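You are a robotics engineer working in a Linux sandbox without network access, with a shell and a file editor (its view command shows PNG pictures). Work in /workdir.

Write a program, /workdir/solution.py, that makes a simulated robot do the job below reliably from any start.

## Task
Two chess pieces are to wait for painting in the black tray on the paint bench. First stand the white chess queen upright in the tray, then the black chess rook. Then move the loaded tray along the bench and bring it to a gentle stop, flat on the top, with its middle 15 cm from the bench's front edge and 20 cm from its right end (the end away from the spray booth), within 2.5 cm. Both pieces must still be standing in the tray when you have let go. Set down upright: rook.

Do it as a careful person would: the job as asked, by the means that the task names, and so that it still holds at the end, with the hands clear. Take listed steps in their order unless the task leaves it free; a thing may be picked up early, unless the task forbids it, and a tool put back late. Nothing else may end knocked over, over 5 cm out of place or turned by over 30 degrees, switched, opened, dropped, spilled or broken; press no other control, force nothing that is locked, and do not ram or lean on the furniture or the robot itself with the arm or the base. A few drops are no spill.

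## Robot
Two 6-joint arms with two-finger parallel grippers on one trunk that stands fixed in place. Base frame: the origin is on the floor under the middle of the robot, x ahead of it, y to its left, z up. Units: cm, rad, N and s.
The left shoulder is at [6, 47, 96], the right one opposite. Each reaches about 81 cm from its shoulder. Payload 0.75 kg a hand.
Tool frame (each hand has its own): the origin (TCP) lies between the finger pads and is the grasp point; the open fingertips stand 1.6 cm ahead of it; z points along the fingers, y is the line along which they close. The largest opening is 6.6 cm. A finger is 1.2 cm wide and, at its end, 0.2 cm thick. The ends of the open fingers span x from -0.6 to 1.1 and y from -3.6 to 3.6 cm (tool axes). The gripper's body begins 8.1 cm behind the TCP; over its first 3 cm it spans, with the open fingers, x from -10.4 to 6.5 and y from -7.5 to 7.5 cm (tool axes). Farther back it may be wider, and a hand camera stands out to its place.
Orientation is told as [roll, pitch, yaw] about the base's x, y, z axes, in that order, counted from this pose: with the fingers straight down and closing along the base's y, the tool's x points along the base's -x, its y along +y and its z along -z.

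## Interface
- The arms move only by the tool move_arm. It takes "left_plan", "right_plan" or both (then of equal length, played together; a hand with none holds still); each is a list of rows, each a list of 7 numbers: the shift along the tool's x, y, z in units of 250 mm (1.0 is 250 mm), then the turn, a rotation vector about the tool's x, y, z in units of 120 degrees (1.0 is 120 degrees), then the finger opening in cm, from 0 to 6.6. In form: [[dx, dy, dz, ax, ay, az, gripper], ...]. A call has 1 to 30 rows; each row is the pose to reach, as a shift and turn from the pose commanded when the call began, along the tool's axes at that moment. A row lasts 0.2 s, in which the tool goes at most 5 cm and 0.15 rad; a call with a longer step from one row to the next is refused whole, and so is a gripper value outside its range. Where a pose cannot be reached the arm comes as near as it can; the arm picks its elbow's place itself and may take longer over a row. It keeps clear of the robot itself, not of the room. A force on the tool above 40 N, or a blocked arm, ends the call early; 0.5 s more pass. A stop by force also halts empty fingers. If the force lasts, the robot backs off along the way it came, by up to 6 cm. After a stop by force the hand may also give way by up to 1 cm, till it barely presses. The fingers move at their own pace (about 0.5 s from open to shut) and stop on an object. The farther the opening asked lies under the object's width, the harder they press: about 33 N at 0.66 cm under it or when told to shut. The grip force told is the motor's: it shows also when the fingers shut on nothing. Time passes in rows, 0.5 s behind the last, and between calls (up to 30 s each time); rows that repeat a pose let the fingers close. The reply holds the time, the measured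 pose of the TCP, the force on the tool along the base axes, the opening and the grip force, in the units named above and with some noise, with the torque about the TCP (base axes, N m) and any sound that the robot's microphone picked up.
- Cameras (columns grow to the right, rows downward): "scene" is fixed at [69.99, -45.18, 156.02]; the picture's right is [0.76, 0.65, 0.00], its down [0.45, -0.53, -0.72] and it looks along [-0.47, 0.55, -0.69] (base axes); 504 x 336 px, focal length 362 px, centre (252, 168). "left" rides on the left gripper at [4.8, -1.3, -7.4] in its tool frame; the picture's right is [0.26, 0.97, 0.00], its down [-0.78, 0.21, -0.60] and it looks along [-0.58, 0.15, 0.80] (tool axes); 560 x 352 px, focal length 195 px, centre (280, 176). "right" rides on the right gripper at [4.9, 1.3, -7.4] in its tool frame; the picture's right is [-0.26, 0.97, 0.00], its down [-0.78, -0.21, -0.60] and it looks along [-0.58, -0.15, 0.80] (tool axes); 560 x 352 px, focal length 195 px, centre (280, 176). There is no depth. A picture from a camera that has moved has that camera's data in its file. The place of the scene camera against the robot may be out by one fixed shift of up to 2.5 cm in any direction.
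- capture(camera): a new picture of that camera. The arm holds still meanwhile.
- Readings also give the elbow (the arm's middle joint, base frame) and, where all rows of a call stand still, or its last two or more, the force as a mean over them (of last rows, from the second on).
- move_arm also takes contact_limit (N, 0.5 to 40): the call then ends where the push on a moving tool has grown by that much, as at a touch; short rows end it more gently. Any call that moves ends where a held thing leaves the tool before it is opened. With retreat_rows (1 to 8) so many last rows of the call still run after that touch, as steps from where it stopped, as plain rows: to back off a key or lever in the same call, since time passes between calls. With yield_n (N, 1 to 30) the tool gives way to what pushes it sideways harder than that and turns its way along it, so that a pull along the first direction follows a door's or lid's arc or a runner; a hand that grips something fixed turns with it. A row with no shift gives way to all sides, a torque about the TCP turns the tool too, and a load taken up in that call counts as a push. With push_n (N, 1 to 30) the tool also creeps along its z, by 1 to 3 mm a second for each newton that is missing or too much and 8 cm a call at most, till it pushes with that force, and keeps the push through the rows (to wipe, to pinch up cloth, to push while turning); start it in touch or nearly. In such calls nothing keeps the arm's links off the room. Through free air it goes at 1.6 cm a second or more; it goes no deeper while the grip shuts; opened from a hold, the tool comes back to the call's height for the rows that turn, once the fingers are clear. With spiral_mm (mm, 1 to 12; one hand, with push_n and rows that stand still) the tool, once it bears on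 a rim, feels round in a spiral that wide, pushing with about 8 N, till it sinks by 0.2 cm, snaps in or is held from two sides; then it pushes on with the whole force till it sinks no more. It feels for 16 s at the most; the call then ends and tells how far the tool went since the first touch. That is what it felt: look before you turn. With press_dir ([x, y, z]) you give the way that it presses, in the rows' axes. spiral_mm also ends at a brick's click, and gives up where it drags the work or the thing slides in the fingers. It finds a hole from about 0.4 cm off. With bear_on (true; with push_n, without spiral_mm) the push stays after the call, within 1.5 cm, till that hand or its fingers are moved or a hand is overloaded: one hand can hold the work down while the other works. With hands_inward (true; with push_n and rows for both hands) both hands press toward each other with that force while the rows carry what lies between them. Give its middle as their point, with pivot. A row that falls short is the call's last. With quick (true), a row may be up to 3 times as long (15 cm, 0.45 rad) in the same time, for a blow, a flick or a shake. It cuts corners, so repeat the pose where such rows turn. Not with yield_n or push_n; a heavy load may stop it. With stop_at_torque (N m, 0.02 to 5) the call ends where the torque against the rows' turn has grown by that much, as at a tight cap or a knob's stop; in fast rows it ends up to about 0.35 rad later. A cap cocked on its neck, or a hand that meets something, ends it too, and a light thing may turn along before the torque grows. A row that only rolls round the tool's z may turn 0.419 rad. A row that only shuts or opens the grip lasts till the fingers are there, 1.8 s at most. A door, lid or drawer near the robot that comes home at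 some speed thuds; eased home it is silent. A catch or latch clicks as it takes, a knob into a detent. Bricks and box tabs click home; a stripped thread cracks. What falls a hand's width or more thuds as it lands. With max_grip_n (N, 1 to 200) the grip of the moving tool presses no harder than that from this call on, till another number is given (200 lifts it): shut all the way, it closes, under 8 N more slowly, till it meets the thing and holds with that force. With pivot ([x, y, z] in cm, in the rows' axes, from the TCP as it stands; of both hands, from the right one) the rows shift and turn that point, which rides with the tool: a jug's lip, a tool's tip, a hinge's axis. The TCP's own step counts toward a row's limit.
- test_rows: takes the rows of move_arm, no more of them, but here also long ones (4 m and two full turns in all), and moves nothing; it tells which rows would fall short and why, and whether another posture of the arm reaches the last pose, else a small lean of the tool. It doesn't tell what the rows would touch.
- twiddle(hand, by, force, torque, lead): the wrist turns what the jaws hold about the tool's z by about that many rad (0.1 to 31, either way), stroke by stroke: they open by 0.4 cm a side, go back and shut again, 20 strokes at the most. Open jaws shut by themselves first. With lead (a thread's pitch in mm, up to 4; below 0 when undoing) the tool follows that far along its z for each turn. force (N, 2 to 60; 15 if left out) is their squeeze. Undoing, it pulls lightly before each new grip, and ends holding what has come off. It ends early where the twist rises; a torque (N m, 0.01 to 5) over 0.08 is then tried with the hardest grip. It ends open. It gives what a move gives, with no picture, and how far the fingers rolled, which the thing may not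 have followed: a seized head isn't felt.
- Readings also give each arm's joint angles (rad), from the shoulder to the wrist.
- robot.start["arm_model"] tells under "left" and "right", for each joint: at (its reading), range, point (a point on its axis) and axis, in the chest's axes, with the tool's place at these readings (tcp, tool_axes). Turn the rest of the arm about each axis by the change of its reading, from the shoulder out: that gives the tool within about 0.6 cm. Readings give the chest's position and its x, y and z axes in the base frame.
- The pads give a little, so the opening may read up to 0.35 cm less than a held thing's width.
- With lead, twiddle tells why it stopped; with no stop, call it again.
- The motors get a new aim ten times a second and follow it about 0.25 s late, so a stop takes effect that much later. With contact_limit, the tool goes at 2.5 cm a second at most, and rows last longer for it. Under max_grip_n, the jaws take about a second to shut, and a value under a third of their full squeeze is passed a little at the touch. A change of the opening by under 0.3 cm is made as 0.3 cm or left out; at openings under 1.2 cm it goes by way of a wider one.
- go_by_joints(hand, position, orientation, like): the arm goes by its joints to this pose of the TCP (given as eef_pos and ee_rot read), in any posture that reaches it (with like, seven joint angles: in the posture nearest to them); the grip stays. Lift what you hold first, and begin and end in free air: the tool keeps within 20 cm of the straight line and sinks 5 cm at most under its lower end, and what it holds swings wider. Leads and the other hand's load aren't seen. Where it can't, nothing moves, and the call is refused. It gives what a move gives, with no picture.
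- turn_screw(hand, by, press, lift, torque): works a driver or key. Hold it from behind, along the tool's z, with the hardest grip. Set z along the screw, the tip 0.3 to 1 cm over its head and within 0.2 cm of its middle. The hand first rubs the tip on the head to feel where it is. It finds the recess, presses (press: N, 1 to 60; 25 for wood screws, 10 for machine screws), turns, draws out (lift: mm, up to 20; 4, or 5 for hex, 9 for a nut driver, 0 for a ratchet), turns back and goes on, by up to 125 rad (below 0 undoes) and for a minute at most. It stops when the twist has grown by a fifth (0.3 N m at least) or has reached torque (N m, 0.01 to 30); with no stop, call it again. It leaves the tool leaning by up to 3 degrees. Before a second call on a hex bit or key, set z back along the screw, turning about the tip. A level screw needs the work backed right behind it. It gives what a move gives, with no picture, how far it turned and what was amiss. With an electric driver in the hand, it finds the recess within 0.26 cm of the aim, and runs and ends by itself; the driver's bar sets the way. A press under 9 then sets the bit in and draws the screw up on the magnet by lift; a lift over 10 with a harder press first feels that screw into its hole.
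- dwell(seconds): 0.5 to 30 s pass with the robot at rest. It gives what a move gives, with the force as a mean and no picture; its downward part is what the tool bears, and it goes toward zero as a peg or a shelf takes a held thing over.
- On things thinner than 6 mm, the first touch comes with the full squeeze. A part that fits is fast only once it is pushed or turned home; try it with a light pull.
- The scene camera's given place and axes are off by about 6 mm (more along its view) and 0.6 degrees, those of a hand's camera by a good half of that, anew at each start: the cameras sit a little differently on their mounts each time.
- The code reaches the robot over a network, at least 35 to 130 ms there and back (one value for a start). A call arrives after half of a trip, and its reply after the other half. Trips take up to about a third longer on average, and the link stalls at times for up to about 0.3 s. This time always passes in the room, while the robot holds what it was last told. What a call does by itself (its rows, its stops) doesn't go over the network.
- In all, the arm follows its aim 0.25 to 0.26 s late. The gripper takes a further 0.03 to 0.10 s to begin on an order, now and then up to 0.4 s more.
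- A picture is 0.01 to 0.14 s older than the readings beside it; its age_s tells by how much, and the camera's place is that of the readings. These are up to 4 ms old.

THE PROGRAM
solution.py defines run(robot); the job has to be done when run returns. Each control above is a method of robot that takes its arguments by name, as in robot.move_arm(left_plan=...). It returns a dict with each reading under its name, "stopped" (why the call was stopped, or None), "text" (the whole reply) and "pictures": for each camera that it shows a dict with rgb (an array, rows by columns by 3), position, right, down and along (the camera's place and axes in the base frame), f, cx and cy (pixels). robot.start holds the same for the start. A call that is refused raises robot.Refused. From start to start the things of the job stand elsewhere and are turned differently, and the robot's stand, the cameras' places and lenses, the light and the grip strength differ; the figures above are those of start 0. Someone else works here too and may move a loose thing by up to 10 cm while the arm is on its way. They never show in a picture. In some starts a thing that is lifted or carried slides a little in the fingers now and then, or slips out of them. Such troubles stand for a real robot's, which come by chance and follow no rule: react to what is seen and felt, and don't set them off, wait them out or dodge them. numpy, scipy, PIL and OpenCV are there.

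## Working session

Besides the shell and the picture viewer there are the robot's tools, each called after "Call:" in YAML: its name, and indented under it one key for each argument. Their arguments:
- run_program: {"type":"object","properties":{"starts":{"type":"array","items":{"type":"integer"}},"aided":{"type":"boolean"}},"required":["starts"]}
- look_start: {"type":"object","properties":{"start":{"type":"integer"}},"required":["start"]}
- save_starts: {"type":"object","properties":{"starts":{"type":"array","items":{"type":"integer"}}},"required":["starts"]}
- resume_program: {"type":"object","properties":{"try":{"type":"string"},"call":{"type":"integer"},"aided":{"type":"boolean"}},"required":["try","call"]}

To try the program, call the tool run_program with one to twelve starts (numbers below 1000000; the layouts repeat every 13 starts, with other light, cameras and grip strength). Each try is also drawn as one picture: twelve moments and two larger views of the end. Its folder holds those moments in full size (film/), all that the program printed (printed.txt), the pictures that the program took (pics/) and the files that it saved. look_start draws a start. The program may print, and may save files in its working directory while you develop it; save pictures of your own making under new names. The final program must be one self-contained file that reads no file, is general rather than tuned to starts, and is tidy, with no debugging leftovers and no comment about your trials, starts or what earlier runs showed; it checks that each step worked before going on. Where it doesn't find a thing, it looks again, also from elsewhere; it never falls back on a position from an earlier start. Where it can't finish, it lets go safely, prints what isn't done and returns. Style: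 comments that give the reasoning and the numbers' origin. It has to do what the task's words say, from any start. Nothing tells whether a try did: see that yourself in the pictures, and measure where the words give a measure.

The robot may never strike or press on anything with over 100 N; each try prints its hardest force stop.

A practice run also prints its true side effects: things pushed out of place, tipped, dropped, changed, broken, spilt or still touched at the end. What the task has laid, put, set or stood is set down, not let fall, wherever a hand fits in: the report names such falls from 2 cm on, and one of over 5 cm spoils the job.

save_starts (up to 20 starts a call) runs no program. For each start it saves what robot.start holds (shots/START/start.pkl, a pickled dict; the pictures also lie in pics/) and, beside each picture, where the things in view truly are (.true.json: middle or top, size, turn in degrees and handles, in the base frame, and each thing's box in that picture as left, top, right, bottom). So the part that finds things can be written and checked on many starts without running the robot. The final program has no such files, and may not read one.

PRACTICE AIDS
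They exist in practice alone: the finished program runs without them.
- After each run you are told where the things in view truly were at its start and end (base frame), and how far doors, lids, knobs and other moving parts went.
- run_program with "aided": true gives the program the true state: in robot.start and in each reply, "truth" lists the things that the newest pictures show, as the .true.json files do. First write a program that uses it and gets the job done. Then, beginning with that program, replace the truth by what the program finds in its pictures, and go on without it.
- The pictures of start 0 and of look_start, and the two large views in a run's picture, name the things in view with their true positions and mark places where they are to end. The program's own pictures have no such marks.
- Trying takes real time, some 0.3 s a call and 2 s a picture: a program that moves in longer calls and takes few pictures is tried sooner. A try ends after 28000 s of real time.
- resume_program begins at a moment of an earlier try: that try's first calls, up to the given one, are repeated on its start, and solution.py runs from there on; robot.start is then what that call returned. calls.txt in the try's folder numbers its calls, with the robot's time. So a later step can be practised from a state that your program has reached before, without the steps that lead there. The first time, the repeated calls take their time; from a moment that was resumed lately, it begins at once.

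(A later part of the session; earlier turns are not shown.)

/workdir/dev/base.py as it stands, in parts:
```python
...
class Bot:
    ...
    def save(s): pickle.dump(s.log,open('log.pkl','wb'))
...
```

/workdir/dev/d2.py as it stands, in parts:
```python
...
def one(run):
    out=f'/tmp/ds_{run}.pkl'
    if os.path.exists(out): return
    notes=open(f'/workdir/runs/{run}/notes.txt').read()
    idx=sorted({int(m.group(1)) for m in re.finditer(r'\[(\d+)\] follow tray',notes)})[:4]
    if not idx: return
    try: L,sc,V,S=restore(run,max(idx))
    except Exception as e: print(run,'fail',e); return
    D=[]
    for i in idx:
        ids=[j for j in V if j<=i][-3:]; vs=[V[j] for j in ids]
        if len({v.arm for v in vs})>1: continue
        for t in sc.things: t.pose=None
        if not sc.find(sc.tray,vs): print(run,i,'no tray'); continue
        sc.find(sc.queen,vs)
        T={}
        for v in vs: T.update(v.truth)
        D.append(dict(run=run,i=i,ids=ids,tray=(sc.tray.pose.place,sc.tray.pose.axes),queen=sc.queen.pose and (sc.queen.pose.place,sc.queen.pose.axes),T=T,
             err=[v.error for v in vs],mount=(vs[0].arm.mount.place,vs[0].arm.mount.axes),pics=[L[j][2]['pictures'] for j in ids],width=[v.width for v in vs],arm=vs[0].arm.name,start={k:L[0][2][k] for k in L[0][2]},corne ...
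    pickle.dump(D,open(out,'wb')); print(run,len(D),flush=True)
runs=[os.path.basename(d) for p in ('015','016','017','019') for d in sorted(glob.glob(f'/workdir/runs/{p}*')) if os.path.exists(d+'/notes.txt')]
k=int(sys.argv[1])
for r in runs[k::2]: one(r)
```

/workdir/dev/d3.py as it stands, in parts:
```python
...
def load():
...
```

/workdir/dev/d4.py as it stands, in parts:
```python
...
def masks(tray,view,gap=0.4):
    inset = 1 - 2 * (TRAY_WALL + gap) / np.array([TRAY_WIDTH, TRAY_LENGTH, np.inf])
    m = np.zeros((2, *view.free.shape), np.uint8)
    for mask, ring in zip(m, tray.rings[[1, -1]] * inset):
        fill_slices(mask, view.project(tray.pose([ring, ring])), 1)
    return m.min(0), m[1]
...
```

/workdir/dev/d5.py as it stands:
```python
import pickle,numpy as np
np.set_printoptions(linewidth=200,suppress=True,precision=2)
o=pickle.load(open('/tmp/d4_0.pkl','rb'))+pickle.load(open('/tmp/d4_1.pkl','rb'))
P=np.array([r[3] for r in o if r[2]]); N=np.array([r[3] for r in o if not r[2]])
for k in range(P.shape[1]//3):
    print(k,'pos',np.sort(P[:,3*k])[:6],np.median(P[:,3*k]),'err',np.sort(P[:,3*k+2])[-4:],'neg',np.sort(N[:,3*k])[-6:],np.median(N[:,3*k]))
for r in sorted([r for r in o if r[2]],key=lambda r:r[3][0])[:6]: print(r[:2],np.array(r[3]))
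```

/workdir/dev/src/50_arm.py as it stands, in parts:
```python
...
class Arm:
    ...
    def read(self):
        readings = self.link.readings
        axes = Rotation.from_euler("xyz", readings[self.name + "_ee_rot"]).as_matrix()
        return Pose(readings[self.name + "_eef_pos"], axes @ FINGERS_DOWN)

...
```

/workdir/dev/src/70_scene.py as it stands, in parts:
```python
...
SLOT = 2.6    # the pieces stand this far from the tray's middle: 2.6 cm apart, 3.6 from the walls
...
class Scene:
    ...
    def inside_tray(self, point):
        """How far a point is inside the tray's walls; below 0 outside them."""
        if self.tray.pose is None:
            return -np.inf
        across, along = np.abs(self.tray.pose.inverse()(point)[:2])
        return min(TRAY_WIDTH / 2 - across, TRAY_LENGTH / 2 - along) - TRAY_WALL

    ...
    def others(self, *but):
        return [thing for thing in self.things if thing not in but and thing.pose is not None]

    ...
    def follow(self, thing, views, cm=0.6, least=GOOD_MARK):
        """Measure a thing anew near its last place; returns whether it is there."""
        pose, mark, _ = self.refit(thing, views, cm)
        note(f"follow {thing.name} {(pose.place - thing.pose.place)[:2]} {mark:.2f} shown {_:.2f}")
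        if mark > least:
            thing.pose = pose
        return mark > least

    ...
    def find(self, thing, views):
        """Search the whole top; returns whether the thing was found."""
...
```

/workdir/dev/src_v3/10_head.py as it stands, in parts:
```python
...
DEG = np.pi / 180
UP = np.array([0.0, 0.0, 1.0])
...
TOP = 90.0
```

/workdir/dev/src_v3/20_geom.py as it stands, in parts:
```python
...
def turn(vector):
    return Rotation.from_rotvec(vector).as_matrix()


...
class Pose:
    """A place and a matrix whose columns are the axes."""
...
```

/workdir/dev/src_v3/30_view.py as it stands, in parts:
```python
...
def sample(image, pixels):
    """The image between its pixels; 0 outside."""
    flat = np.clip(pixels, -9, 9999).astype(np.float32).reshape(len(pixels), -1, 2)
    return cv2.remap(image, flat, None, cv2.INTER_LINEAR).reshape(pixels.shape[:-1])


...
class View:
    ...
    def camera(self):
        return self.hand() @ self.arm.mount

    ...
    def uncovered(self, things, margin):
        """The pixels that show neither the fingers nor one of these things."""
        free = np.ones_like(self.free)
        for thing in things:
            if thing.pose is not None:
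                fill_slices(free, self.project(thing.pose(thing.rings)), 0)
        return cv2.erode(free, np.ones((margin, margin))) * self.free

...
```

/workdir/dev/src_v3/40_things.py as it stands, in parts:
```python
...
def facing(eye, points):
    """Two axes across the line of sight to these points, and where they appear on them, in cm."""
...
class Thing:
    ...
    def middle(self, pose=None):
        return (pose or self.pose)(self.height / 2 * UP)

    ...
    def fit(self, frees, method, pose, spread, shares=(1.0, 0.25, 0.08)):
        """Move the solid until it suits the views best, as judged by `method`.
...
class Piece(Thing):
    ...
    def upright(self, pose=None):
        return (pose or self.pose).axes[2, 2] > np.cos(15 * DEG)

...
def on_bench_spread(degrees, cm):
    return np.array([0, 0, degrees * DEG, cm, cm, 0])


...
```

Call:
run_program:
  starts: [111,112,113,114,115,116,117,118,119,120,121,122]
  aided: true

```text
start 111: the program ran to its end; ended at 500 s after 230 calls; force stops 0; side effects: none; picture: runs/021_start111/film.png
truly, at the start (base frame, cm): printed queen middle [51.1, 6.6, 92.9], turned 75.0 degrees; vat top [39.9, 34.1, 90.4], turned 90.0 degrees; printed rook middle [43.7, -16.0, 92.3], turned 48.0 degrees; resin vat middle [39.9, 34.1, 91.5], turned 90.0 degrees; paint bench front top top [38.5, 17.5, 90.0], turned -90.0 degrees; printed mount middle [50.3, -14.5, 91.0], turned 90.0 degrees; sponge middle [57.0, -5.0, 91.6]; paint bench second drawer middle [45.0, 12.3, 76.8], slid to 0.0 (shut 0.0, open 36.0)
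truly, at the end (base frame, cm): printed queen middle [39.3, -2.3, 93.3], turned 85.0 degrees; vat top [39.3, 0.0, 90.4], turned 87.0 degrees; printed rook middle [39.6, 3.2, 92.7], turned 93.0 degrees; resin vat middle [39.3, 0.0, 91.5], turned 87.0 degrees; paint bench front top top [38.5, 17.5, 90.0], turned -90.0 degrees; printed mount middle [50.3, -14.5, 91.0], turned 90.0 degrees
truly, parts that move: paint bench second drawer slides from 0 (shut) to 360 (open) mm: 0 at the start, 0 to 0 on the way, 0 at the end; spray cleaner trigger turns from 0 (shut) to 20 (open) degrees: -0 at the start, -0 to -0 on the way, -0 at the end; paint bench first drawer slides from 0 (shut) to 360 (open) mm: 0 at the start, 0 to 0 on the way, 0 at the end
shuffled queen [52.2, 15.7, 92.9] 0  rook [27.8, 10.3, 92.3] 0 n vat [41.7, 32.6, 91.5] 0 89.0
Setback: the rook is not where it was.
Done.

start 112: the program ran to its end; ended at 472 s after 212 calls; force stops 0; side effects: none; picture: runs/021_start112/film.png
truly, at the start (base frame, cm): printed queen middle [37.2, -3.0, 92.9], turned 116.0 degrees; vat top [55.4, 13.9, 90.4], turned 90.0 degrees; printed rook middle [35.9, 1.8, 92.3], turned 131.0 degrees; resin vat middle [55.4, 13.9, 91.5], turned 90.0 degrees; paint bench front top top [48.5, 12.5, 90.0], turned -90.0 degrees; printed mount middle [48.7, -19.5, 91.0], turned 90.0 degrees; paint bench second drawer middle [55.0, 7.3, 76.8], slid to 0.0 (shut 0.0, open 36.0)
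truly, at the end (base frame, cm): printed queen middle [49.6, -8.1, 93.3], turned -178.0 degrees; vat top [50.2, -4.8, 90.4], turned 85.0 degrees; printed rook middle [50.4, -1.4, 92.7], turned 111.0 degrees; resin vat middle [50.2, -4.8, 91.5], turned 85.0 degrees; paint bench front top top [48.5, 12.5, 90.0], turned -90.0 degrees; printed mount middle [48.7, -19.5, 91.0], turned 90.0 degrees
truly, parts that move: paint bench second drawer slides from 0 (shut) to 360 (open) mm: 0 at the start, 0 to 0 on the way, 0 at the end; spray cleaner trigger turns from 0 (shut) to 20 (open) degrees: -0 at the start, -0 to -0 on the way, -0 at the end
shuffled queen [41.5, 10.5, 92.9] 0  rook [42.3, -21.2, 92.3] 0 n vat [53.3, 29.0, 91.5] 0 86.0
Done.

start 113: the program ran to its end; ended at 480 s after 209 calls; force stops 0; side effects: none; picture: runs/021_start113/film.png
truly, at the start (base frame, cm): printed queen middle [42.6, -2.3, 92.9], turned -33.0 degrees; vat top [35.2, 17.2, 90.4], turned 90.0 degrees; printed rook middle [36.5, -6.7, 92.3], turned -69.0 degrees; resin vat middle [35.2, 17.2, 91.5], turned 90.0 degrees; paint bench front top top [38.5, 12.5, 90.0], turned -90.0 degrees; printed mount middle [48.3, -19.5, 91.0], turned 90.0 degrees; sponge middle [57.0, -10.0, 91.6]; paint bench second drawer middle [45.0, 7.3, 76.8], slid to 0.0 (shut 0.0, open 36.0)
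truly, at the end (base frame, cm): printed queen middle [41.8, -5.6, 93.3], turned 16.0 degrees; vat top [39.9, -5.1, 90.4], turned 116.0 degrees; printed rook middle [39.4, -1.5, 92.7], turned -39.0 degrees; resin vat middle [39.9, -5.1, 91.5], turned 116.0 degrees; paint bench front top top [38.5, 12.5, 90.0], turned -90.0 degrees; printed mount middle [48.3, -19.5, 91.0], turned 90.0 degrees
truly, parts that move: paint bench second drawer slides from 0 (shut) to 360 (open) mm: 0 at the start, 0 to 0 on the way, 0 at the end; spray cleaner trigger turns from 0 (shut) to 20 (open) degrees: -0 at the start, -0 to -0 on the way, -0 at the end
shuffled queen [28.6, -18.3, 92.9] 0  rook [34.5, -17.3, 92.3] 0 n vat [53.0, 11.6, 91.5] 0 118.0
Done.

start 114: the program ran to its end; ended at 477 s after 217 calls; force stops 0; side effects: none; picture: runs/021_start114/film.png
truly, at the start (base frame, cm): printed queen middle [45.2, -3.1, 92.9], turned 69.0 degrees; vat top [50.8, 16.5, 90.4], turned 90.0 degrees; printed rook middle [52.6, 3.6, 92.3], turned -6.0 degrees; resin vat middle [50.8, 16.5, 91.5], turned 90.0 degrees; paint bench front top top [38.5, 12.5, 90.0], turned -90.0 degrees; paint bench second drawer middle [45.0, 7.3, 76.8], slid to 0.0 (shut 0.0, open 36.0); sponge middle [57.0, -10.0, 91.6]
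truly, at the end (base frame, cm): printed queen middle [39.8, -7.6, 93.3], turned 81.0 degrees; vat top [40.0, -4.7, 90.4], turned 75.0 degrees; printed rook middle [40.7, -1.9, 92.7], turned -25.0 degrees; resin vat middle [40.0, -4.7, 91.5], turned 75.0 degrees; paint bench front top top [38.5, 12.5, 90.0], turned -90.0 degrees; printed mount middle [52.0, -19.5, 91.0], turned 90.0 degrees
truly, parts that move: paint bench second drawer slides from 0 (shut) to 360 (open) mm: 0 at the start, 0 to 0 on the way, 0 at the end; spray cleaner trigger turns from 0 (shut) to 20 (open) degrees: -0 at the start, -0 to -0 on the way, -0 at the end
(shuffle: the rook is not where it was )
(shuffle: the rook is not where it was )
shuffled queen [34.6, 11.0, 92.9] 0  rook [58.8, 8.5, 92.3] 0 n vat [51.6, 18.8, 91.5] 0 76.0
Done.

start 115: the program ran to its end; ended at 768 s after 328 calls; force stops 0; side effects: none; picture: runs/021_start115/film.png
truly, at the start (base frame, cm): printed queen middle [40.1, -2.9, 92.9], turned -21.0 degrees; vat top [57.1, 13.7, 90.4], turned 90.0 degrees; printed rook middle [45.7, -5.7, 92.3], turned 76.0 degrees; resin vat middle [57.1, 13.7, 91.5], turned 90.0 degrees; paint bench front top top [43.5, 12.5, 90.0], turned -90.0 degrees; printed mount middle [56.1, -19.5, 91.0], turned 90.0 degrees; sponge middle [62.0, -10.0, 91.6]; paint bench second drawer middle [50.0, 7.3, 76.8], slid to 0.0 (shut 0.0, open 36.0)
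truly, at the end (base frame, cm): printed queen middle [56.4, 13.5, 93.3], turned 27.0 degrees; vat top [56.1, 10.9, 90.4], turned 91.0 degrees; printed rook middle [58.2, 7.3, 92.7], turned 57.0 degrees; resin vat middle [56.1, 10.9, 91.5], turned 91.0 degrees; paint bench front top top [43.5, 12.5, 90.0], turned -90.0 degrees; printed mount middle [56.1, -19.5, 91.0], turned 90.0 degrees
truly, parts that move: paint bench second drawer slides from 0 (shut) to 360 (open) mm: 0 at the start, 0 to 0 on the way, 0 at the end; spray cleaner trigger turns from 0 (shut) to 20 (open) degrees: -0 at the start, -0 to -0 on the way, -0 at the end
shuffled queen [49.4, -16.3, 92.9] 0  rook [46.2, 9.0, 92.3] 0 n vat [56.1, 10.9, 91.5] 0 91.0
Setback: the rook is not where it was.
Setback: no hand can get at the rook.
Setback: no hand can get at the rook.
Setback: no hand can get at the rook.
Setback: no hand can get at the rook.
Setback: no hand can get at the rook.
Not done: stand the rook in the tray.
Not done: move the tray to its place.

start 116: the program ran to its end; ended at 446 s after 208 calls; force stops 0; side effects: none; picture: runs/021_start116/film.png
truly, at the start (base frame, cm): printed queen middle [57.7, 13.5, 92.9], turned 116.0 degrees; vat top [41.2, 20.6, 90.4], turned 90.0 degrees; printed rook middle [46.5, -15.7, 92.3], turned 3.0 degrees; resin vat middle [41.2, 20.6, 91.5], turned 90.0 degrees; paint bench front top top [43.5, 17.5, 90.0], turned -90.0 degrees; spray booth power switch middle [59.8, 62.2, 120.9], turned to -11.0 degrees (shut -11.0, open 11.0); printed mount middle [56.1, -14.5, 91.0], turned 90.0 degrees; spray booth middle [64.0, 78.1, 105.2], turned -90.0 degrees; paint bench first drawer middle [50.0, 72.8,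 76.8], slid to 0.0 (shut 0.0, open 36.0); sponge middle [62.0, -5.0, 91.6]
truly, at the end (base frame, cm): printed queen middle [45.6, -2.9, 93.3], turned 118.0 degrees; vat top [45.1, 0.1, 90.4], turned 87.0 degrees; printed rook middle [45.6, 2.7, 92.7], turned 48.0 degrees; resin vat middle [45.1, 0.1, 91.5], turned 87.0 degrees; paint bench front top top [43.5, 17.5, 90.0], turned -90.0 degrees; printed mount middle [56.1, -14.5, 91.0], turned 90.0 degrees
truly, parts that move: spray booth power switch turns from -11 (shut) to 11 (open) degrees: -11 at the start, -11 to -11 on the way, -11 at the end; paint bench first drawer slides from 0 (shut) to 360 (open) mm: 0 at the start, 0 to 0 on the way, 0 at the end; paint bench second drawer slides from 0 (shut) to 360 (open) mm: 0 at the start, 0 to 0 on the way, 0 at the end; spray cleaner trigger turns from 0 (shut) to 20 (open) degrees: -0 at the start, -0 to -0 on the way, -0 at the end
(shuffle: the rook is not where it was )
shuffled queen [31.3, 13.5, 92.9] 0  rook [40.3, 5.8, 92.3] 0 n vat [55.3, 24.0, 91.5] 0 87.0
Done.

start 117: the program ran to its end; ended at 461 s after 211 calls; force stops 0; side effects: none; picture: runs/021_start117/film.png
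truly, at the start (base frame, cm): printed queen middle [25.6, 10.1, 92.9], turned -157.0 degrees; vat top [45.9, 12.9, 90.4], turned 90.0 degrees; printed rook middle [42.1, -10.7, 92.3], turned 168.0 degrees; resin vat middle [45.9, 12.9, 91.5], turned 90.0 degrees; paint bench front top top [38.5, 12.5, 90.0], turned -90.0 degrees; printed mount middle [40.5, -19.5, 91.0], turned 90.0 degrees; sponge middle [57.0, -10.0, 91.6]; paint bench second drawer middle [45.0, 7.3, 76.8], slid to 0.0 (shut 0.0, open 36.0)
truly, at the end (base frame, cm): printed queen middle [39.7, -7.3, 93.3], turned -162.0 degrees; vat top [39.4, -5.1, 90.4], turned 94.0 degrees; printed rook middle [39.0, -1.7, 92.7], turned -160.0 degrees; resin vat middle [39.4, -5.1, 91.5], turned 94.0 degrees; paint bench front top top [38.5, 12.5, 90.0], turned -90.0 degrees; printed mount middle [40.5, -19.5, 91.0], turned 90.0 degrees; spray booth power switch middle [54.9, 57.0, 120.9], turned to -11.0 degrees (shut -11.0, open 11.0)
truly, parts that move: paint bench second drawer slides from 0 (shut) to 360 (open) mm: 0 at the start, 0 to 0 on the way, 0 at the end; spray booth power switch turns from -11 (shut) to 11 (open) degrees: -11 at the start, -11 to -11 on the way, -11 at the end; spray cleaner trigger turns from 0 (shut) to 20 (open) degrees: -0 at the start, -0 to -0 on the way, -0 at the end
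shuffled queen [50.9, -2.6, 92.9] 0  rook [32.6, -21.5, 92.3] 0 n vat [36.1, 12.9, 91.5] 0 91.0
Done.

start 118: the program ran to its end; ended at 455 s after 213 calls; force stops 0; side effects: none; picture: runs/021_start118/film.png
truly, at the start (base frame, cm): printed queen middle [53.9, 1.7, 92.9], turned 86.0 degrees; vat top [48.9, 18.6, 90.4], turned 90.0 degrees; printed rook middle [49.7, -12.8, 92.3], turned 139.0 degrees; resin vat middle [48.9, 18.6, 91.5], turned 90.0 degrees; paint bench front top top [43.5, 12.5, 90.0], turned -90.0 degrees; printed mount middle [55.0, -19.5, 91.0], turned 90.0 degrees; sponge middle [62.0, -10.0, 91.6]; paint bench second drawer middle [50.0, 7.3, 76.8], slid to 0.0 (shut 0.0, open 36.0)
truly, at the end (base frame, cm): printed queen middle [43.1, -7.3, 93.3], turned 92.0 degrees; vat top [43.7, -5.0, 90.4], turned 84.0 degrees; printed rook middle [44.0, -2.3, 92.7], turned 148.0 degrees; resin vat middle [43.7, -5.0, 91.5], turned 84.0 degrees; paint bench front top top [43.5, 12.5, 90.0], turned -90.0 degrees; printed mount middle [55.0, -19.5, 91.0], turned 90.0 degrees
truly, parts that move: paint bench second drawer slides from 0 (shut) to 360 (open) mm: 0 at the start, 0 to 0 on the way, 0 at the end; spray cleaner trigger turns from 0 (shut) to 20 (open) degrees: -0 at the start, -0 to -0 on the way, -0 at the end
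shuffled queen [32.7, -0.4, 92.9] 0  rook [31.7, -20.4, 92.3] 0 n vat [38.4, 23.7, 91.5] 0 87.0
Done.

start 119: the program crashed; ended at 172 s after 74 calls; force stops 1, the hardest at 41 N; side effects: vat is still touched; picture: runs/021_start119/film.png
truly, at the start (base frame, cm): printed queen middle [33.5, -6.6, 92.9], turned -172.0 degrees; vat top [34.5, 23.3, 90.4], turned 90.0 degrees; printed rook middle [36.8, -13.1, 92.3], turned -138.0 degrees; resin vat middle [34.5, 23.3, 91.5], turned 90.0 degrees; paint bench front top top [38.5, 7.5, 90.0], turned -90.0 degrees; printed mount middle [48.3, -24.5, 91.0], turned 90.0 degrees; sponge middle [57.0, -15.0, 91.6]; paint bench second drawer middle [45.0, 2.3, 76.8], slid to 0.0 (shut 0.0, open 36.0)
truly, at the end (base frame, cm): printed queen middle [48.0, -4.9, 92.9], turned 157.0 degrees; vat top [36.5, 29.4, 90.4], turned 95.0 degrees; printed rook middle [27.2, -25.1, 92.3], turned -137.0 degrees; resin vat middle [36.5, 29.4, 91.5], turned 95.0 degrees; paint bench front top top [38.5, 7.5, 90.0], turned -90.0 degrees; paint bench second drawer middle [45.0, 2.3, 76.8], slid to 0.0 (shut 0.0, open 36.0); printed mount middle [48.3, -24.5, 91.0], turned 90.0 degrees; spray cleaner middle [72.0, 33.0, 101.2], turned -90.0 degrees
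truly, parts that move: paint bench second drawer slides from 0 (shut) to 360 (open) mm: 0 at the start, 0 to 0 on the way, 0 at the end; spray booth power switch turns from -11 (shut) to 11 (open) degrees: -11 at the start, -11 to -11 on the way, -11 at the end; spray cleaner trigger turns from 0 (shut) to 20 (open) degrees: -0 at the start, -0 to -0 on the way, -0 at the end
Traceback (most recent call last):
  File "solution.py", line 1660, in run
    j.travel(arm,backed(pinch)); arm.set_jaws(WALL_OPENING); j.look(arm); arm.go(pinch,5,.25); j.grip(arm,ON_WALL,'wall')
                                                                          ~~~~~~^^^^^^^^^^^^^
  File "solution.py", line 889, in go
    raise Trouble(f"the {self.name} arm was stopped: {stopped}")
<run_path>.Trouble: the left arm was stopped: stopped in row 8 (left hand): the force on the tool passed its limit at 41 N (the readings are from after the stop); the commanded pose is now the measured one

start 120: the program ran to its end; ended at 480 s after 213 calls; force stops 0; side effects: none; picture: runs/021_start120/film.png
truly, at the start (base frame, cm): printed queen middle [41.1, -1.9, 92.9], turned -42.0 degrees; vat top [48.2, 10.3, 90.4], turned 90.0 degrees; printed rook middle [41.6, -8.3, 92.3], turned -168.0 degrees; resin vat middle [48.2, 10.3, 91.5], turned 90.0 degrees; paint bench front top top [43.5, 12.5, 90.0], turned -90.0 degrees; printed mount middle [55.0, -19.5, 91.0], turned 90.0 degrees; paint bench second drawer middle [50.0, 7.3, 76.8], slid to 0.0 (shut 0.0, open 36.0); sponge middle [62.0, -10.0, 91.6]
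truly, at the end (base frame, cm): printed queen middle [44.2, -7.1, 93.3], turned -44.0 degrees; vat top [44.6, -4.6, 90.4], turned 83.0 degrees; printed rook middle [45.0, -2.2, 92.7], turned -156.0 degrees; resin vat middle [44.6, -4.6, 91.5], turned 83.0 degrees; paint bench front top top [43.5, 12.5, 90.0], turned -90.0 degrees; printed mount middle [55.0, -19.5, 91.0], turned 90.0 degrees
truly, parts that move: paint bench second drawer slides from 0 (shut) to 360 (open) mm: 0 at the start, 0 to 0 on the way, 0 at the end; spray cleaner trigger turns from 0 (shut) to 20 (open) degrees: -0 at the start, -0 to -0 on the way, -0 at the end
shuffled queen [55.7, -6.6, 92.9] 0  rook [33.2, -8.1, 92.3] 0 n vat [42.5, 30.3, 91.5] 0 85.0
Done.

start 121: the program ran to its end; ended at 579 s after 269 calls; force stops 0; side effects: none; picture: runs/021_start121/film.png
truly, at the start (base frame, cm): printed queen middle [50.4, -11.2, 92.9], turned 128.0 degrees; vat top [49.6, 12.4, 90.4], turned 90.0 degrees; printed rook middle [63.0, -6.3, 92.3], turned 163.0 degrees; resin vat middle [49.6, 12.4, 91.5], turned 90.0 degrees; paint bench front top top [48.5, 7.5, 90.0], turned -90.0 degrees; printed mount middle [60.2, -24.5, 91.0], turned 90.0 degrees; sponge middle [67.0, -15.0, 91.6]; paint bench second drawer middle [55.0, 2.3, 76.8], slid to 0.0 (shut 0.0, open 36.0)
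truly, at the end (base frame, cm): printed queen middle [49.0, -12.6, 93.3], turned 156.0 degrees; vat top [48.9, -9.8, 90.4], turned 84.0 degrees; printed rook middle [49.2, -6.4, 92.7], turned 131.0 degrees; resin vat middle [48.9, -9.8, 91.5], turned 84.0 degrees; paint bench front top top [48.5, 7.5, 90.0], turned -90.0 degrees; printed mount middle [60.2, -24.5, 91.0], turned 90.0 degrees
truly, parts that move: paint bench second drawer slides from 0 (shut) to 360 (open) mm: 0 at the start, 0 to 0 on the way, 0 at the end; spray cleaner trigger turns from 0 (shut) to 20 (open) degrees: -0 at the start, -0 to -0 on the way, -0 at the end
shuffled queen [53.0, -15.9, 92.9] 0  rook [58.8, -15.6, 92.3] 0 n vat [58.9, 26.3, 91.5] 0 88.0
Setback: the rook is not where it was.
Done.

start 122: the program ran to its end; ended at 453 s after 202 calls; force stops 0; side effects: none; picture: runs/021_start122/film.png
truly, at the start (base frame, cm): printed queen middle [48.4, 9.4, 92.9], turned -46.0 degrees; vat top [38.4, 18.6, 90.4], turned 90.0 degrees; printed rook middle [41.8, 1.8, 92.3], turned 151.0 degrees; resin vat middle [38.4, 18.6, 91.5], turned 90.0 degrees; paint bench front top top [38.5, 17.5, 90.0], turned -90.0 degrees; printed mount middle [52.4, -14.5, 91.0], turned 90.0 degrees; sponge middle [57.0, -5.0, 91.6]; paint bench second drawer middle [45.0, 12.3, 76.8], slid to 0.0 (shut 0.0, open 36.0)
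truly, at the end (base frame, cm): printed queen middle [39.1, -2.9, 93.3], turned -70.0 degrees; vat top [39.1, -0.2, 90.4], turned 93.0 degrees; printed rook middle [39.2, 2.9, 92.7], turned 91.0 degrees; resin vat middle [39.1, -0.2, 91.5], turned 93.0 degrees; paint bench front top top [38.5, 17.5, 90.0], turned -90.0 degrees; printed mount middle [52.4, -14.5, 91.0], turned 90.0 degrees
truly, parts that move: paint bench second drawer slides from 0 (shut) to 360 (open) mm: 0 at the start, 0 to 0 on the way, 0 at the end; spray cleaner trigger turns from 0 (shut) to 20 (open) degrees: -0 at the start, -0 to -0 on the way, -0 at the end; paint bench first drawer slides from 0 (shut) to 360 (open) mm: 0 at the start, 0 to 0 on the way, 0 at the end
(shuffle: the rook is not where it was )
shuffled queen [26.6, 6.9, 92.9] 0  rook [31.9, 8.0, 92.3] 0 n vat [31.4, 31.9, 91.5] 0 95.0
Done.
```

```bash
cd /workdir/dev; python ev2.py 021_start115; grep -v "look " ../runs/021_start115/notes.txt | sed -n 1,90p | cut -c1-130
```

```text
021_start115 234 [72]  rook [46.2  9.  92.3]->[48.  15.2 92.3] hand 9 t347.4; [101]  rook slid [-0.5 -0.1  0.3]
[24] corner [ 28.71 -25.54  90.  ] 0.4
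[24] find tray [56.14 10.46 91.5 ] axis [0. 0. 1.] 0.79 shown 5.81
[24]   hypothesis 0 [ 49.02 -16.79  92.9 ] 0.86 shown 4.68
[24] find queen [ 49.02 -16.79  92.9 ] axis [0. 0. 1.] 0.86 shown 4.68
[24]   hypothesis 0 [46.03  8.68 92.3 ] 0.76 shown 4.34
[24] find rook [46.03  8.68 92.3 ] axis [0. 0. 1.] 0.76 shown 4.34
[24] way 0.0 cost 6.79
[24] way 2.0 cost 0.01
[24] plan queen right lean 25 head 30 strain 0.06 tilt 0.0
[27] glance tray [0. 0.] 0.00 shown 0.00
[27] glance rook [0. 0.] 0.00 shown 0.00
[27] follow queen [ 0.03 -0.07] 0.88 shown 1.00
[30] glance tray [0. 0.] 0.00 shown 0.00
[30] glance rook [0. 0.] 0.00 shown 0.00
[30] follow queen [ 0.   -0.06] 0.85 shown 1.00
[30] at pick [-0.09  0.26  0.11] F [-12.2, -8.2, -1.4]
[31] grip 1.74
[31] put lean 25 head 61 strain 0.07 at [38. -0. 90.]
[34] glance tray [-0.3  -0.32] 0.71 shown 0.26
[34] glance rook [-1.34 -0.02] 0.00 shown 0.01
[36] touch [ 0.15  0.14 -0.35] F [0.52, 1.52, 7.23] w 1.74
[37] touch [ 0.04  0.04 -0.01] F [0.53, 1.37, 7.98] w 1.74
[37] down at [0.14 0.26 0.13]
[47] follow queen [-0.36 -0.21] 0.83 shown 3.00
[47] way 0.0 cost 0.46
[47] plan queen left lean 35 head -60 strain 0.05 tilt 0.0
[51] glance tray [-0.02  0.08] 0.72 shown 0.60
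[51] glance rook [-0.15  0.01] 0.38 shown 0.58
[51] follow queen [ 0.04 -0.04] 0.85 shown 1.00
[53] glance tray [ 0.13 -0.07] 0.60 shown 0.26
[53] glance rook [-0.13  0.03] 0.30 shown 0.25
[53] follow queen [ 0.05 -0.01] 0.73 shown 1.00
[53] at pick [-0.04  0.21 -0.08] F [-6.7, 10.8, 1.4]
[54] grip 1.8
[54] put lean 35 head -45 strain 0.14 at [56.15 13.06 90.4 ]
[58] glance tray [-0.13  0.08] 0.73 shown 0.45
[58] glance rook [0. 0.] 0.00 shown 0.00
[60] touch [ 0.16 -0.13 -0.94] F [4.82, -2.21, 8.33] w 1.8
[61] touch [ 0.02 -0.02  0.  ] F [4.11, -1.65, 8.82] w 1.8
[61] down at [ 0.26 -0.03 -0.13]
[71] follow tray [ 0.05 -0.02] 0.65 shown 2.56
[71] follow queen [-0.1   0.07] 0.86 shown 3.00
[71] way 0.0 cost 2.06
[71] way 2.0 cost 0.13
[71] plan rook left lean 35 head -15 strain 0.37 tilt 0.0
[74] glance tray [0.05 0.02] 0.62 shown 0.66
[74] glance queen [-0.24 -0.17] 0.85 shown 0.44
[74] follow rook [1.2  1.39] 0.06 shown 0.50
[74] trouble Trouble('the rook is not where it was')
[92] follow tray [-0.06  0.05] 0.78 shown 5.58
[92] follow queen [-0.09 -0.03] 0.84 shown 5.07
[92] follow rook [0.8  0.26] 0.04 shown 4.14
[92]   hypothesis 0 [47.83 14.88 92.3 ] 0.71 shown 3.12
[92] find rook [47.83 14.88 92.3 ] axis [0. 0. 1.] 0.71 shown 3.12
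[92] way 0.0 cost 2.94
[92] way 2.0 cost 0.84
[92] plan rook left lean 25 head 0 strain 0.46 tilt 0.0
[96] glance tray [ 0.02 -0.17] 0.67 shown 0.58
[96] glance queen [0.21 0.07] 0.85 shown 0.82
[96] follow rook [ 0.04 -0.07] 0.57 shown 0.54
[98] glance tray [-0.07 -0.04] 0.61 shown 0.51
[98] glance queen [0.44 0.1 ] 0.77 shown 0.80
[98] follow rook [-0.03  0.11] 0.53 shown 0.45
[98] at pick [ 0.19  0.23 -0.01] F [1.5, -2.8, 6.3]
[99] grip 1.8
[99] put lean 25 head -60 strain 0.05 at [38.  0. 90.]
[102] glance tray [-0.21  0.15] 0.53 shown 0.45
[102] glance queen [0. 0.] 0.00 shown 0.00
[104] touch [ 0.16 -0.22 -0.96] F [1.67, -3.53, 7.87] w 1.8
[105] touch [ 0.02 -0.03 -0.01] F [1.08, -2.62, 8.37] w 1.8
[105] down at [ 0.19 -0.42 -0.25]
[116] follow rook [ 0.05 -0.08] 0.76 shown 3.00
[116] way 0.0 cost 1.87
[116] plan rook left lean 35 head -60 strain 0.05 tilt 0.0
[119] glance tray [-0.01 -0.07] 0.70 shown 0.62
[119] glance queen [ 0.36 -0.12] 0.80 shown 0.22
[119] follow rook [-0.02  0.05] 0.79 shown 1.00
[122] glance tray [ 0.06 -0.09] 0.55 shown 0.25
[122] glance queen [0. 0.] 0.00 shown 0.00
[122] follow rook [-0.04 -0.03] 0.72 shown 1.00
[122] at pick [ 0.1  -0.13 -0.03] F [11.7, -17.5, -0.9]
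[123] grip 1.67
[123] put lean 35 head -45 strain 0.63 at [57.48  6.88 90.4 ]
[126] glance tray [-0.16 -0.  ] 0.79 shown 0.32
[126] glance queen [0.15 0.  ] 1.00 shown 0.34
[128] touch [ 0.17 -0.1  -0.6 ] F [4.61, -2.56, 8.13] w 1.67
[129] touch [ 0.05 -0.04  0.  ] F [3.3, -1.54, 8.53] w 1.67
[129] down at [ 0.41 -0.04  0.06]
[139] follow tray [ 0.08 -0.05] 0.66 shown 2.09
[139] follow queen [0.09 0.03] 0.84 shown 2.98
```

```bash
cd /workdir/dev; tail -12 ../runs/021_start119/notes.txt | cut -c1-150; tail -8 ../runs/021_start119/calls.txt | cut -c1-220; ls ../runs/021_start119/pics | tail -4
```

```text
[0] put lean 25 head 45 strain 0.01 at [ 27.23 -25.17  90.  ]
[0] look right agree 29 True d [-0.5  -0.22 -0.54] [ 0.03 -0.02 -0.  ]
[0] glance queen [0.39 0.2 ] 0.00 shown 0.00
[0] touch [ 0.04  0.03 -0.59] F [-0.84, 0.66, 8.49] w 1.72
[0] touch [ 0.04  0.02 -0.01] F [-1.0, -0.23, 9.85] w 1.72
[0] down at [0.07 0.09 0.04]
[0] look right agree 55 True d [ 0.08 -0.    0.05] [ 0.1  -0.08 -0.06]
[0] look right agree 64 True d [0.26 0.29 0.75] [-0.07  0.   -0.23]
[0] look right agree 106 True d [-0.22 -0.3  -0.74] [ 0.08 -0.02  0.07]
[0] look right agree 106 True d [-0.62  0.22 -0.68] [-0.07 -0.25 -0.2 ]
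[0] follow rook [ 0.01 -0.23] 0.73 shown 3.00
[0] look left agree 70 True d [0.31 0.53 0.02] [-0.02  0.1  -0.02]
67 152.2 s capture
68 156.9 s move_arm
69 157.2 s capture
70 162.8 s move_arm
71 167.3 s move_arm
72 168.8 s move_arm
73 168.9 s capture
74 171.8 s move_arm
087_right.json
087_right.png
092_left.json
092_left.png
```

```bash
cd /workdir/dev; grep -v "look " ../runs/021_start115/notes.txt | sed -n 91,100p | cut -c1-130; python - <<'E'
import json
j=json.load(open('/workdir/runs/021_start119/pics/092_left.json')); print({k:v for k,v in j.items() if k!='rgb'})
E
cd ../runs/021_start119; python -c "
from PIL import Image
import glob
a=Image.open('pics/092_left.png').convert('RGB'); b=Image.open(sorted(glob.glob('film/*'))[-1]).convert('RGB'); print(b.size)
c=Image.new('RGB',(a.width+b.width,max(a.height,b.height))); c.paste(a,(0,0)); c.paste(b,(a.width,0)); c.save('/workdir/dev/m1.png')"
```

```text
[139] follow rook [0.6  1.86] 0.40 shown 1.39
[139]   hypothesis 0 [58.66 -4.97 92.3 ] 0.10 shown 1.71
[139]   hypothesis 95 [63.04 -6.07 91.12] 0.21 shown 2.09
[139]   hypothesis 60 [61.79 17.14 91.11] 0.20 shown 0.54
[139]   hypothesis 0 [58.52  8.68 92.7 ] 0.40 shown 1.39
[139]   hypothesis 95 [59.34  7.06 91.52] 0.31 shown 1.38
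[139]   hypothesis 60 [58.35  6.25 92.13] 0.63 shown 1.20
[139] find rook [58.35  6.25 92.13] axis [ 0.58 -0.34  0.74] 0.63 shown 1.20
[139] way 0.0 cost inf
[139] way 20.0 cost inf
{'position': [28.68, 31.78, 106.12], 'right': [0.9656, 0.2443, -0.089], 'down': [0.2226, -0.5993, 0.769], 'along': [0.1346, -0.7624, -0.633], 'f': 195.0, 'cx': 280.0, 'cy': 176.0, 'age_s': 0.03}
(640, 400)
```

View /workdir/dev/m1.png

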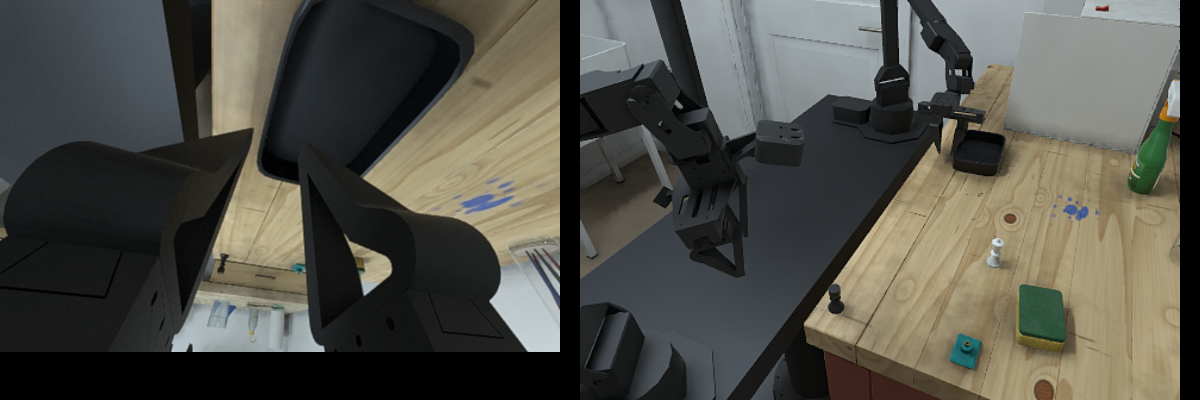

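```bash
cd /workdir/dev; sed -i "s/for p in ('015','016','017','019')/for p in sys.argv[2:]/; s/\[:4\]$/[:5]/" d2.py
python - <<'E'
s=open('/workdir/dev/d2.py').read()
s=s.replace("""        if not sc.find(sc.tray,vs): print(run,i,'no tray'); continue
""","""        T={}
        for v in vs: T.update(v.truth)
        if 'resin vat' not in T: continue
        sc.tray.pose=Pose([*T['resin vat']['centre'][:2],TOP],turn((T['resin vat']['yaw']-90)*DEG*UP))
        if not sc.follow(sc.tray,vs): print(run,i,'no tray'); continue
""")
open('/workdir/dev/d2.py','w').write(s)
E
mv ../runs/021_start119/notes.txt ../runs/021_start119/notes_.txt
(OMP_NUM_THREADS=1 python d2.py 0 020 021 > /tmp/d2a.txt 2>&1 & OMP_NUM_THREADS=1 python d2.py 1 020 021 > /tmp/d2b.txt 2>&1; wait); cat /tmp/d2a.txt /tmp/d2b.txt | tr '\n' ';'
```

```text
020_start100 4;020_start102 5;020_start104 3;020_start106 3;020_start108 4;020_start110 3;021_start111 5;021_start113 3;021_start115 5;021_start117 3;021_start120 3;021_start122 3;020_start101 4;020_start103 3;020_start105 3;020_start107 3;020_start109 3;020_start47 3;021_start112 3;021_start114 3;021_start116 3;021_start118 3;021_start121 4;
```

```bash
cd /workdir/dev; cat > d8.py <<'E'
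from d4 import *
def make3(wall=-1.0,W=(0.36,0.44,0.78,-0.43),wood=None):
  def by_shading(self, view, pose, blur):
    eye, skin, cell = view.camera().place, pose(self.skin), 0.12 + blur / 2
    across, flat = facing(eye, skin)
    cells = np.rint(flat / cell).astype(int).clip(-30, 30) + 35
    nearest = np.full((71, 71), -1)
    order = np.argsort(-np.linalg.norm(skin - eye, axis=1))
    nearest[tuple(cells[order].T)] = order
    on = nearest[nearest >= 0]
    around = cv2.dilate(np.uint8(nearest >= 0), np.ones((5, 5))) > (nearest >= 0)
    probes = np.vstack([skin[on], skin.mean(0) + (np.argwhere(around) - 35) * cell @ across])
    normals, back = self.normals[on] @ pose.axes.T, np.cross(*across)
    back *= np.sign(back[2])
    squarely = (normals @ back).clip(0)
    mirrored = 2 * squarely * normals[:, 2] - back[2]
    due = W[0] * normals[:, 2].clip(0) + W[1] * mirrored + W[2] * (1 - squarely) ** 2 + W[3]
    def judge(pixels, free):
        zones, shade = sample(free,pixels), sample(view.cues["shade"], pixels)
        sums=0
        for seen,behind in ((zones.clip(0),0),((-zones).clip(0),wall)):
            one, other = (values - (values * seen).sum(1, keepdims=True) / (seen.sum(1, keepdims=True) + 1e-6)
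                      for values in (shade, np.r_[due,np.full(around.sum(),behind)]))
            sums=sums+(np.array(np.broadcast_arrays(one*other,one**2+0.1**2,other**2,1))*seen).mean(2)
        p,a,b,shown=sums
        return 1.35 * p / np.sqrt(a*b + 1e-9) * shown, shown
    return probes, judge
  return by_shading
def frees3(sc,vs,g1=0.4,g2=-0.3,walls=1):
    F={}
    for v in vs:
        fl,op=masks(sc.tray,v,g1); wide=masks(sc.tray,v,g2)[0]; op=masks(sc.tray,v,0.4)[1]
        F[v]=v.uncovered(sc.others(sc.rook,sc.tray),5)*op*(fl.astype('f4')-walls*(1-wide))
    return F
VAR=[(dict(),dict(walls=0)),(dict(),dict()),(dict(wall=-.7),dict()),(dict(wall=-.7),dict(g1=.3,g2=0))]
if __name__=='__main__':
  k=int(sys.argv[1]); rng=np.random.default_rng(1); out=[]
  for n,(d,sc,vs,true) in enumerate(load()):
    if n%2!=k or not sc.queen.pose or sc.inside_tray(sc.queen.middle())<0 or not sc.queen.upright() or max(np.linalg.norm(v.camera().place-sc.tray.pose.place) for v in vs)>30: continue
    if true: p=np.r_[true[0][:2]+rng.normal(size=2)*0.4,90.4]
    else:
        P=sc.tray.pose([[0,-SLOT,.4],[0,SLOT,.4]]); p=max(P,key=lambda q:np.linalg.norm(q-sc.queen.pose.place))
    row=[]
    for a,b in VAR:
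        m=partial(make3(**a),sc.rook)
        pose,mark,shown=sc.rook.fit(frees3(sc,vs,**b),m,Pose(p),on_bench_spread(0,0.6))
        row+=[mark,shown,np.linalg.norm(pose.place[:2]-true[0][:2]) if true else 0]
    out.append((d['run'],d['i'],bool(true),row))
  pickle.dump(out,open(f'/tmp/d4_{k}.pkl','wb'))
E
(OMP_NUM_THREADS=1 python d8.py 0 & OMP_NUM_THREADS=1 python d8.py 1; wait); python d5.py
```

```text
0 pos [0.34 0.36 0.4  0.42 0.47 0.49] 0.7315211761296836 err [0.18 0.9  1.75 2.02] neg [0.22 0.23 0.31 0.38 0.4  0.43] 0.05010617003804786
1 pos [0.41 0.55 0.59 0.6  0.61 0.61] 0.8052140654348799 err [0.16 0.17 0.19 0.9 ] neg [0.24 0.24 0.24 0.24 0.24 0.28] 0.10292548346016603
2 pos [0.42 0.55 0.59 0.6  0.61 0.61] 0.7942793079415714 err [0.16 0.17 0.19 0.91] neg [0.25 0.25 0.26 0.26 0.3  0.32] 0.09148048296844805
3 pos [0.4  0.55 0.59 0.59 0.61 0.61] 0.7995477036195224 err [0.17 0.17 0.18 0.96] neg [0.25 0.26 0.26 0.27 0.28 0.31] 0.13739890442679092
('019_start47', 90) [0.34 1.31 0.12 0.89 2.13 0.13 0.85 2.13 0.12 0.85 2.2  0.13]
('021_start115', 139) [0.36 1.25 0.13 0.84 2.06 0.09 0.78 2.06 0.09 0.77 2.15 0.1 ]
('019_start47', 152) [0.4  1.55 2.02 0.87 2.2  0.08 0.85 2.2  0.09 0.86 2.32 0.09]
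('016_start9017', 88) [0.42 1.44 0.08 0.88 2.16 0.02 0.85 2.15 0.03 0.87 2.24 0.06]
('021_start115', 183) [0.47 1.28 1.75 0.76 1.99 0.12 0.66 1.99 0.12 0.67 2.04 0.13]
('015_start34', 115) [0.49 1.48 0.07 0.92 2.2  0.08 0.89 2.2  0.08 0.91 2.3  0.07]
```

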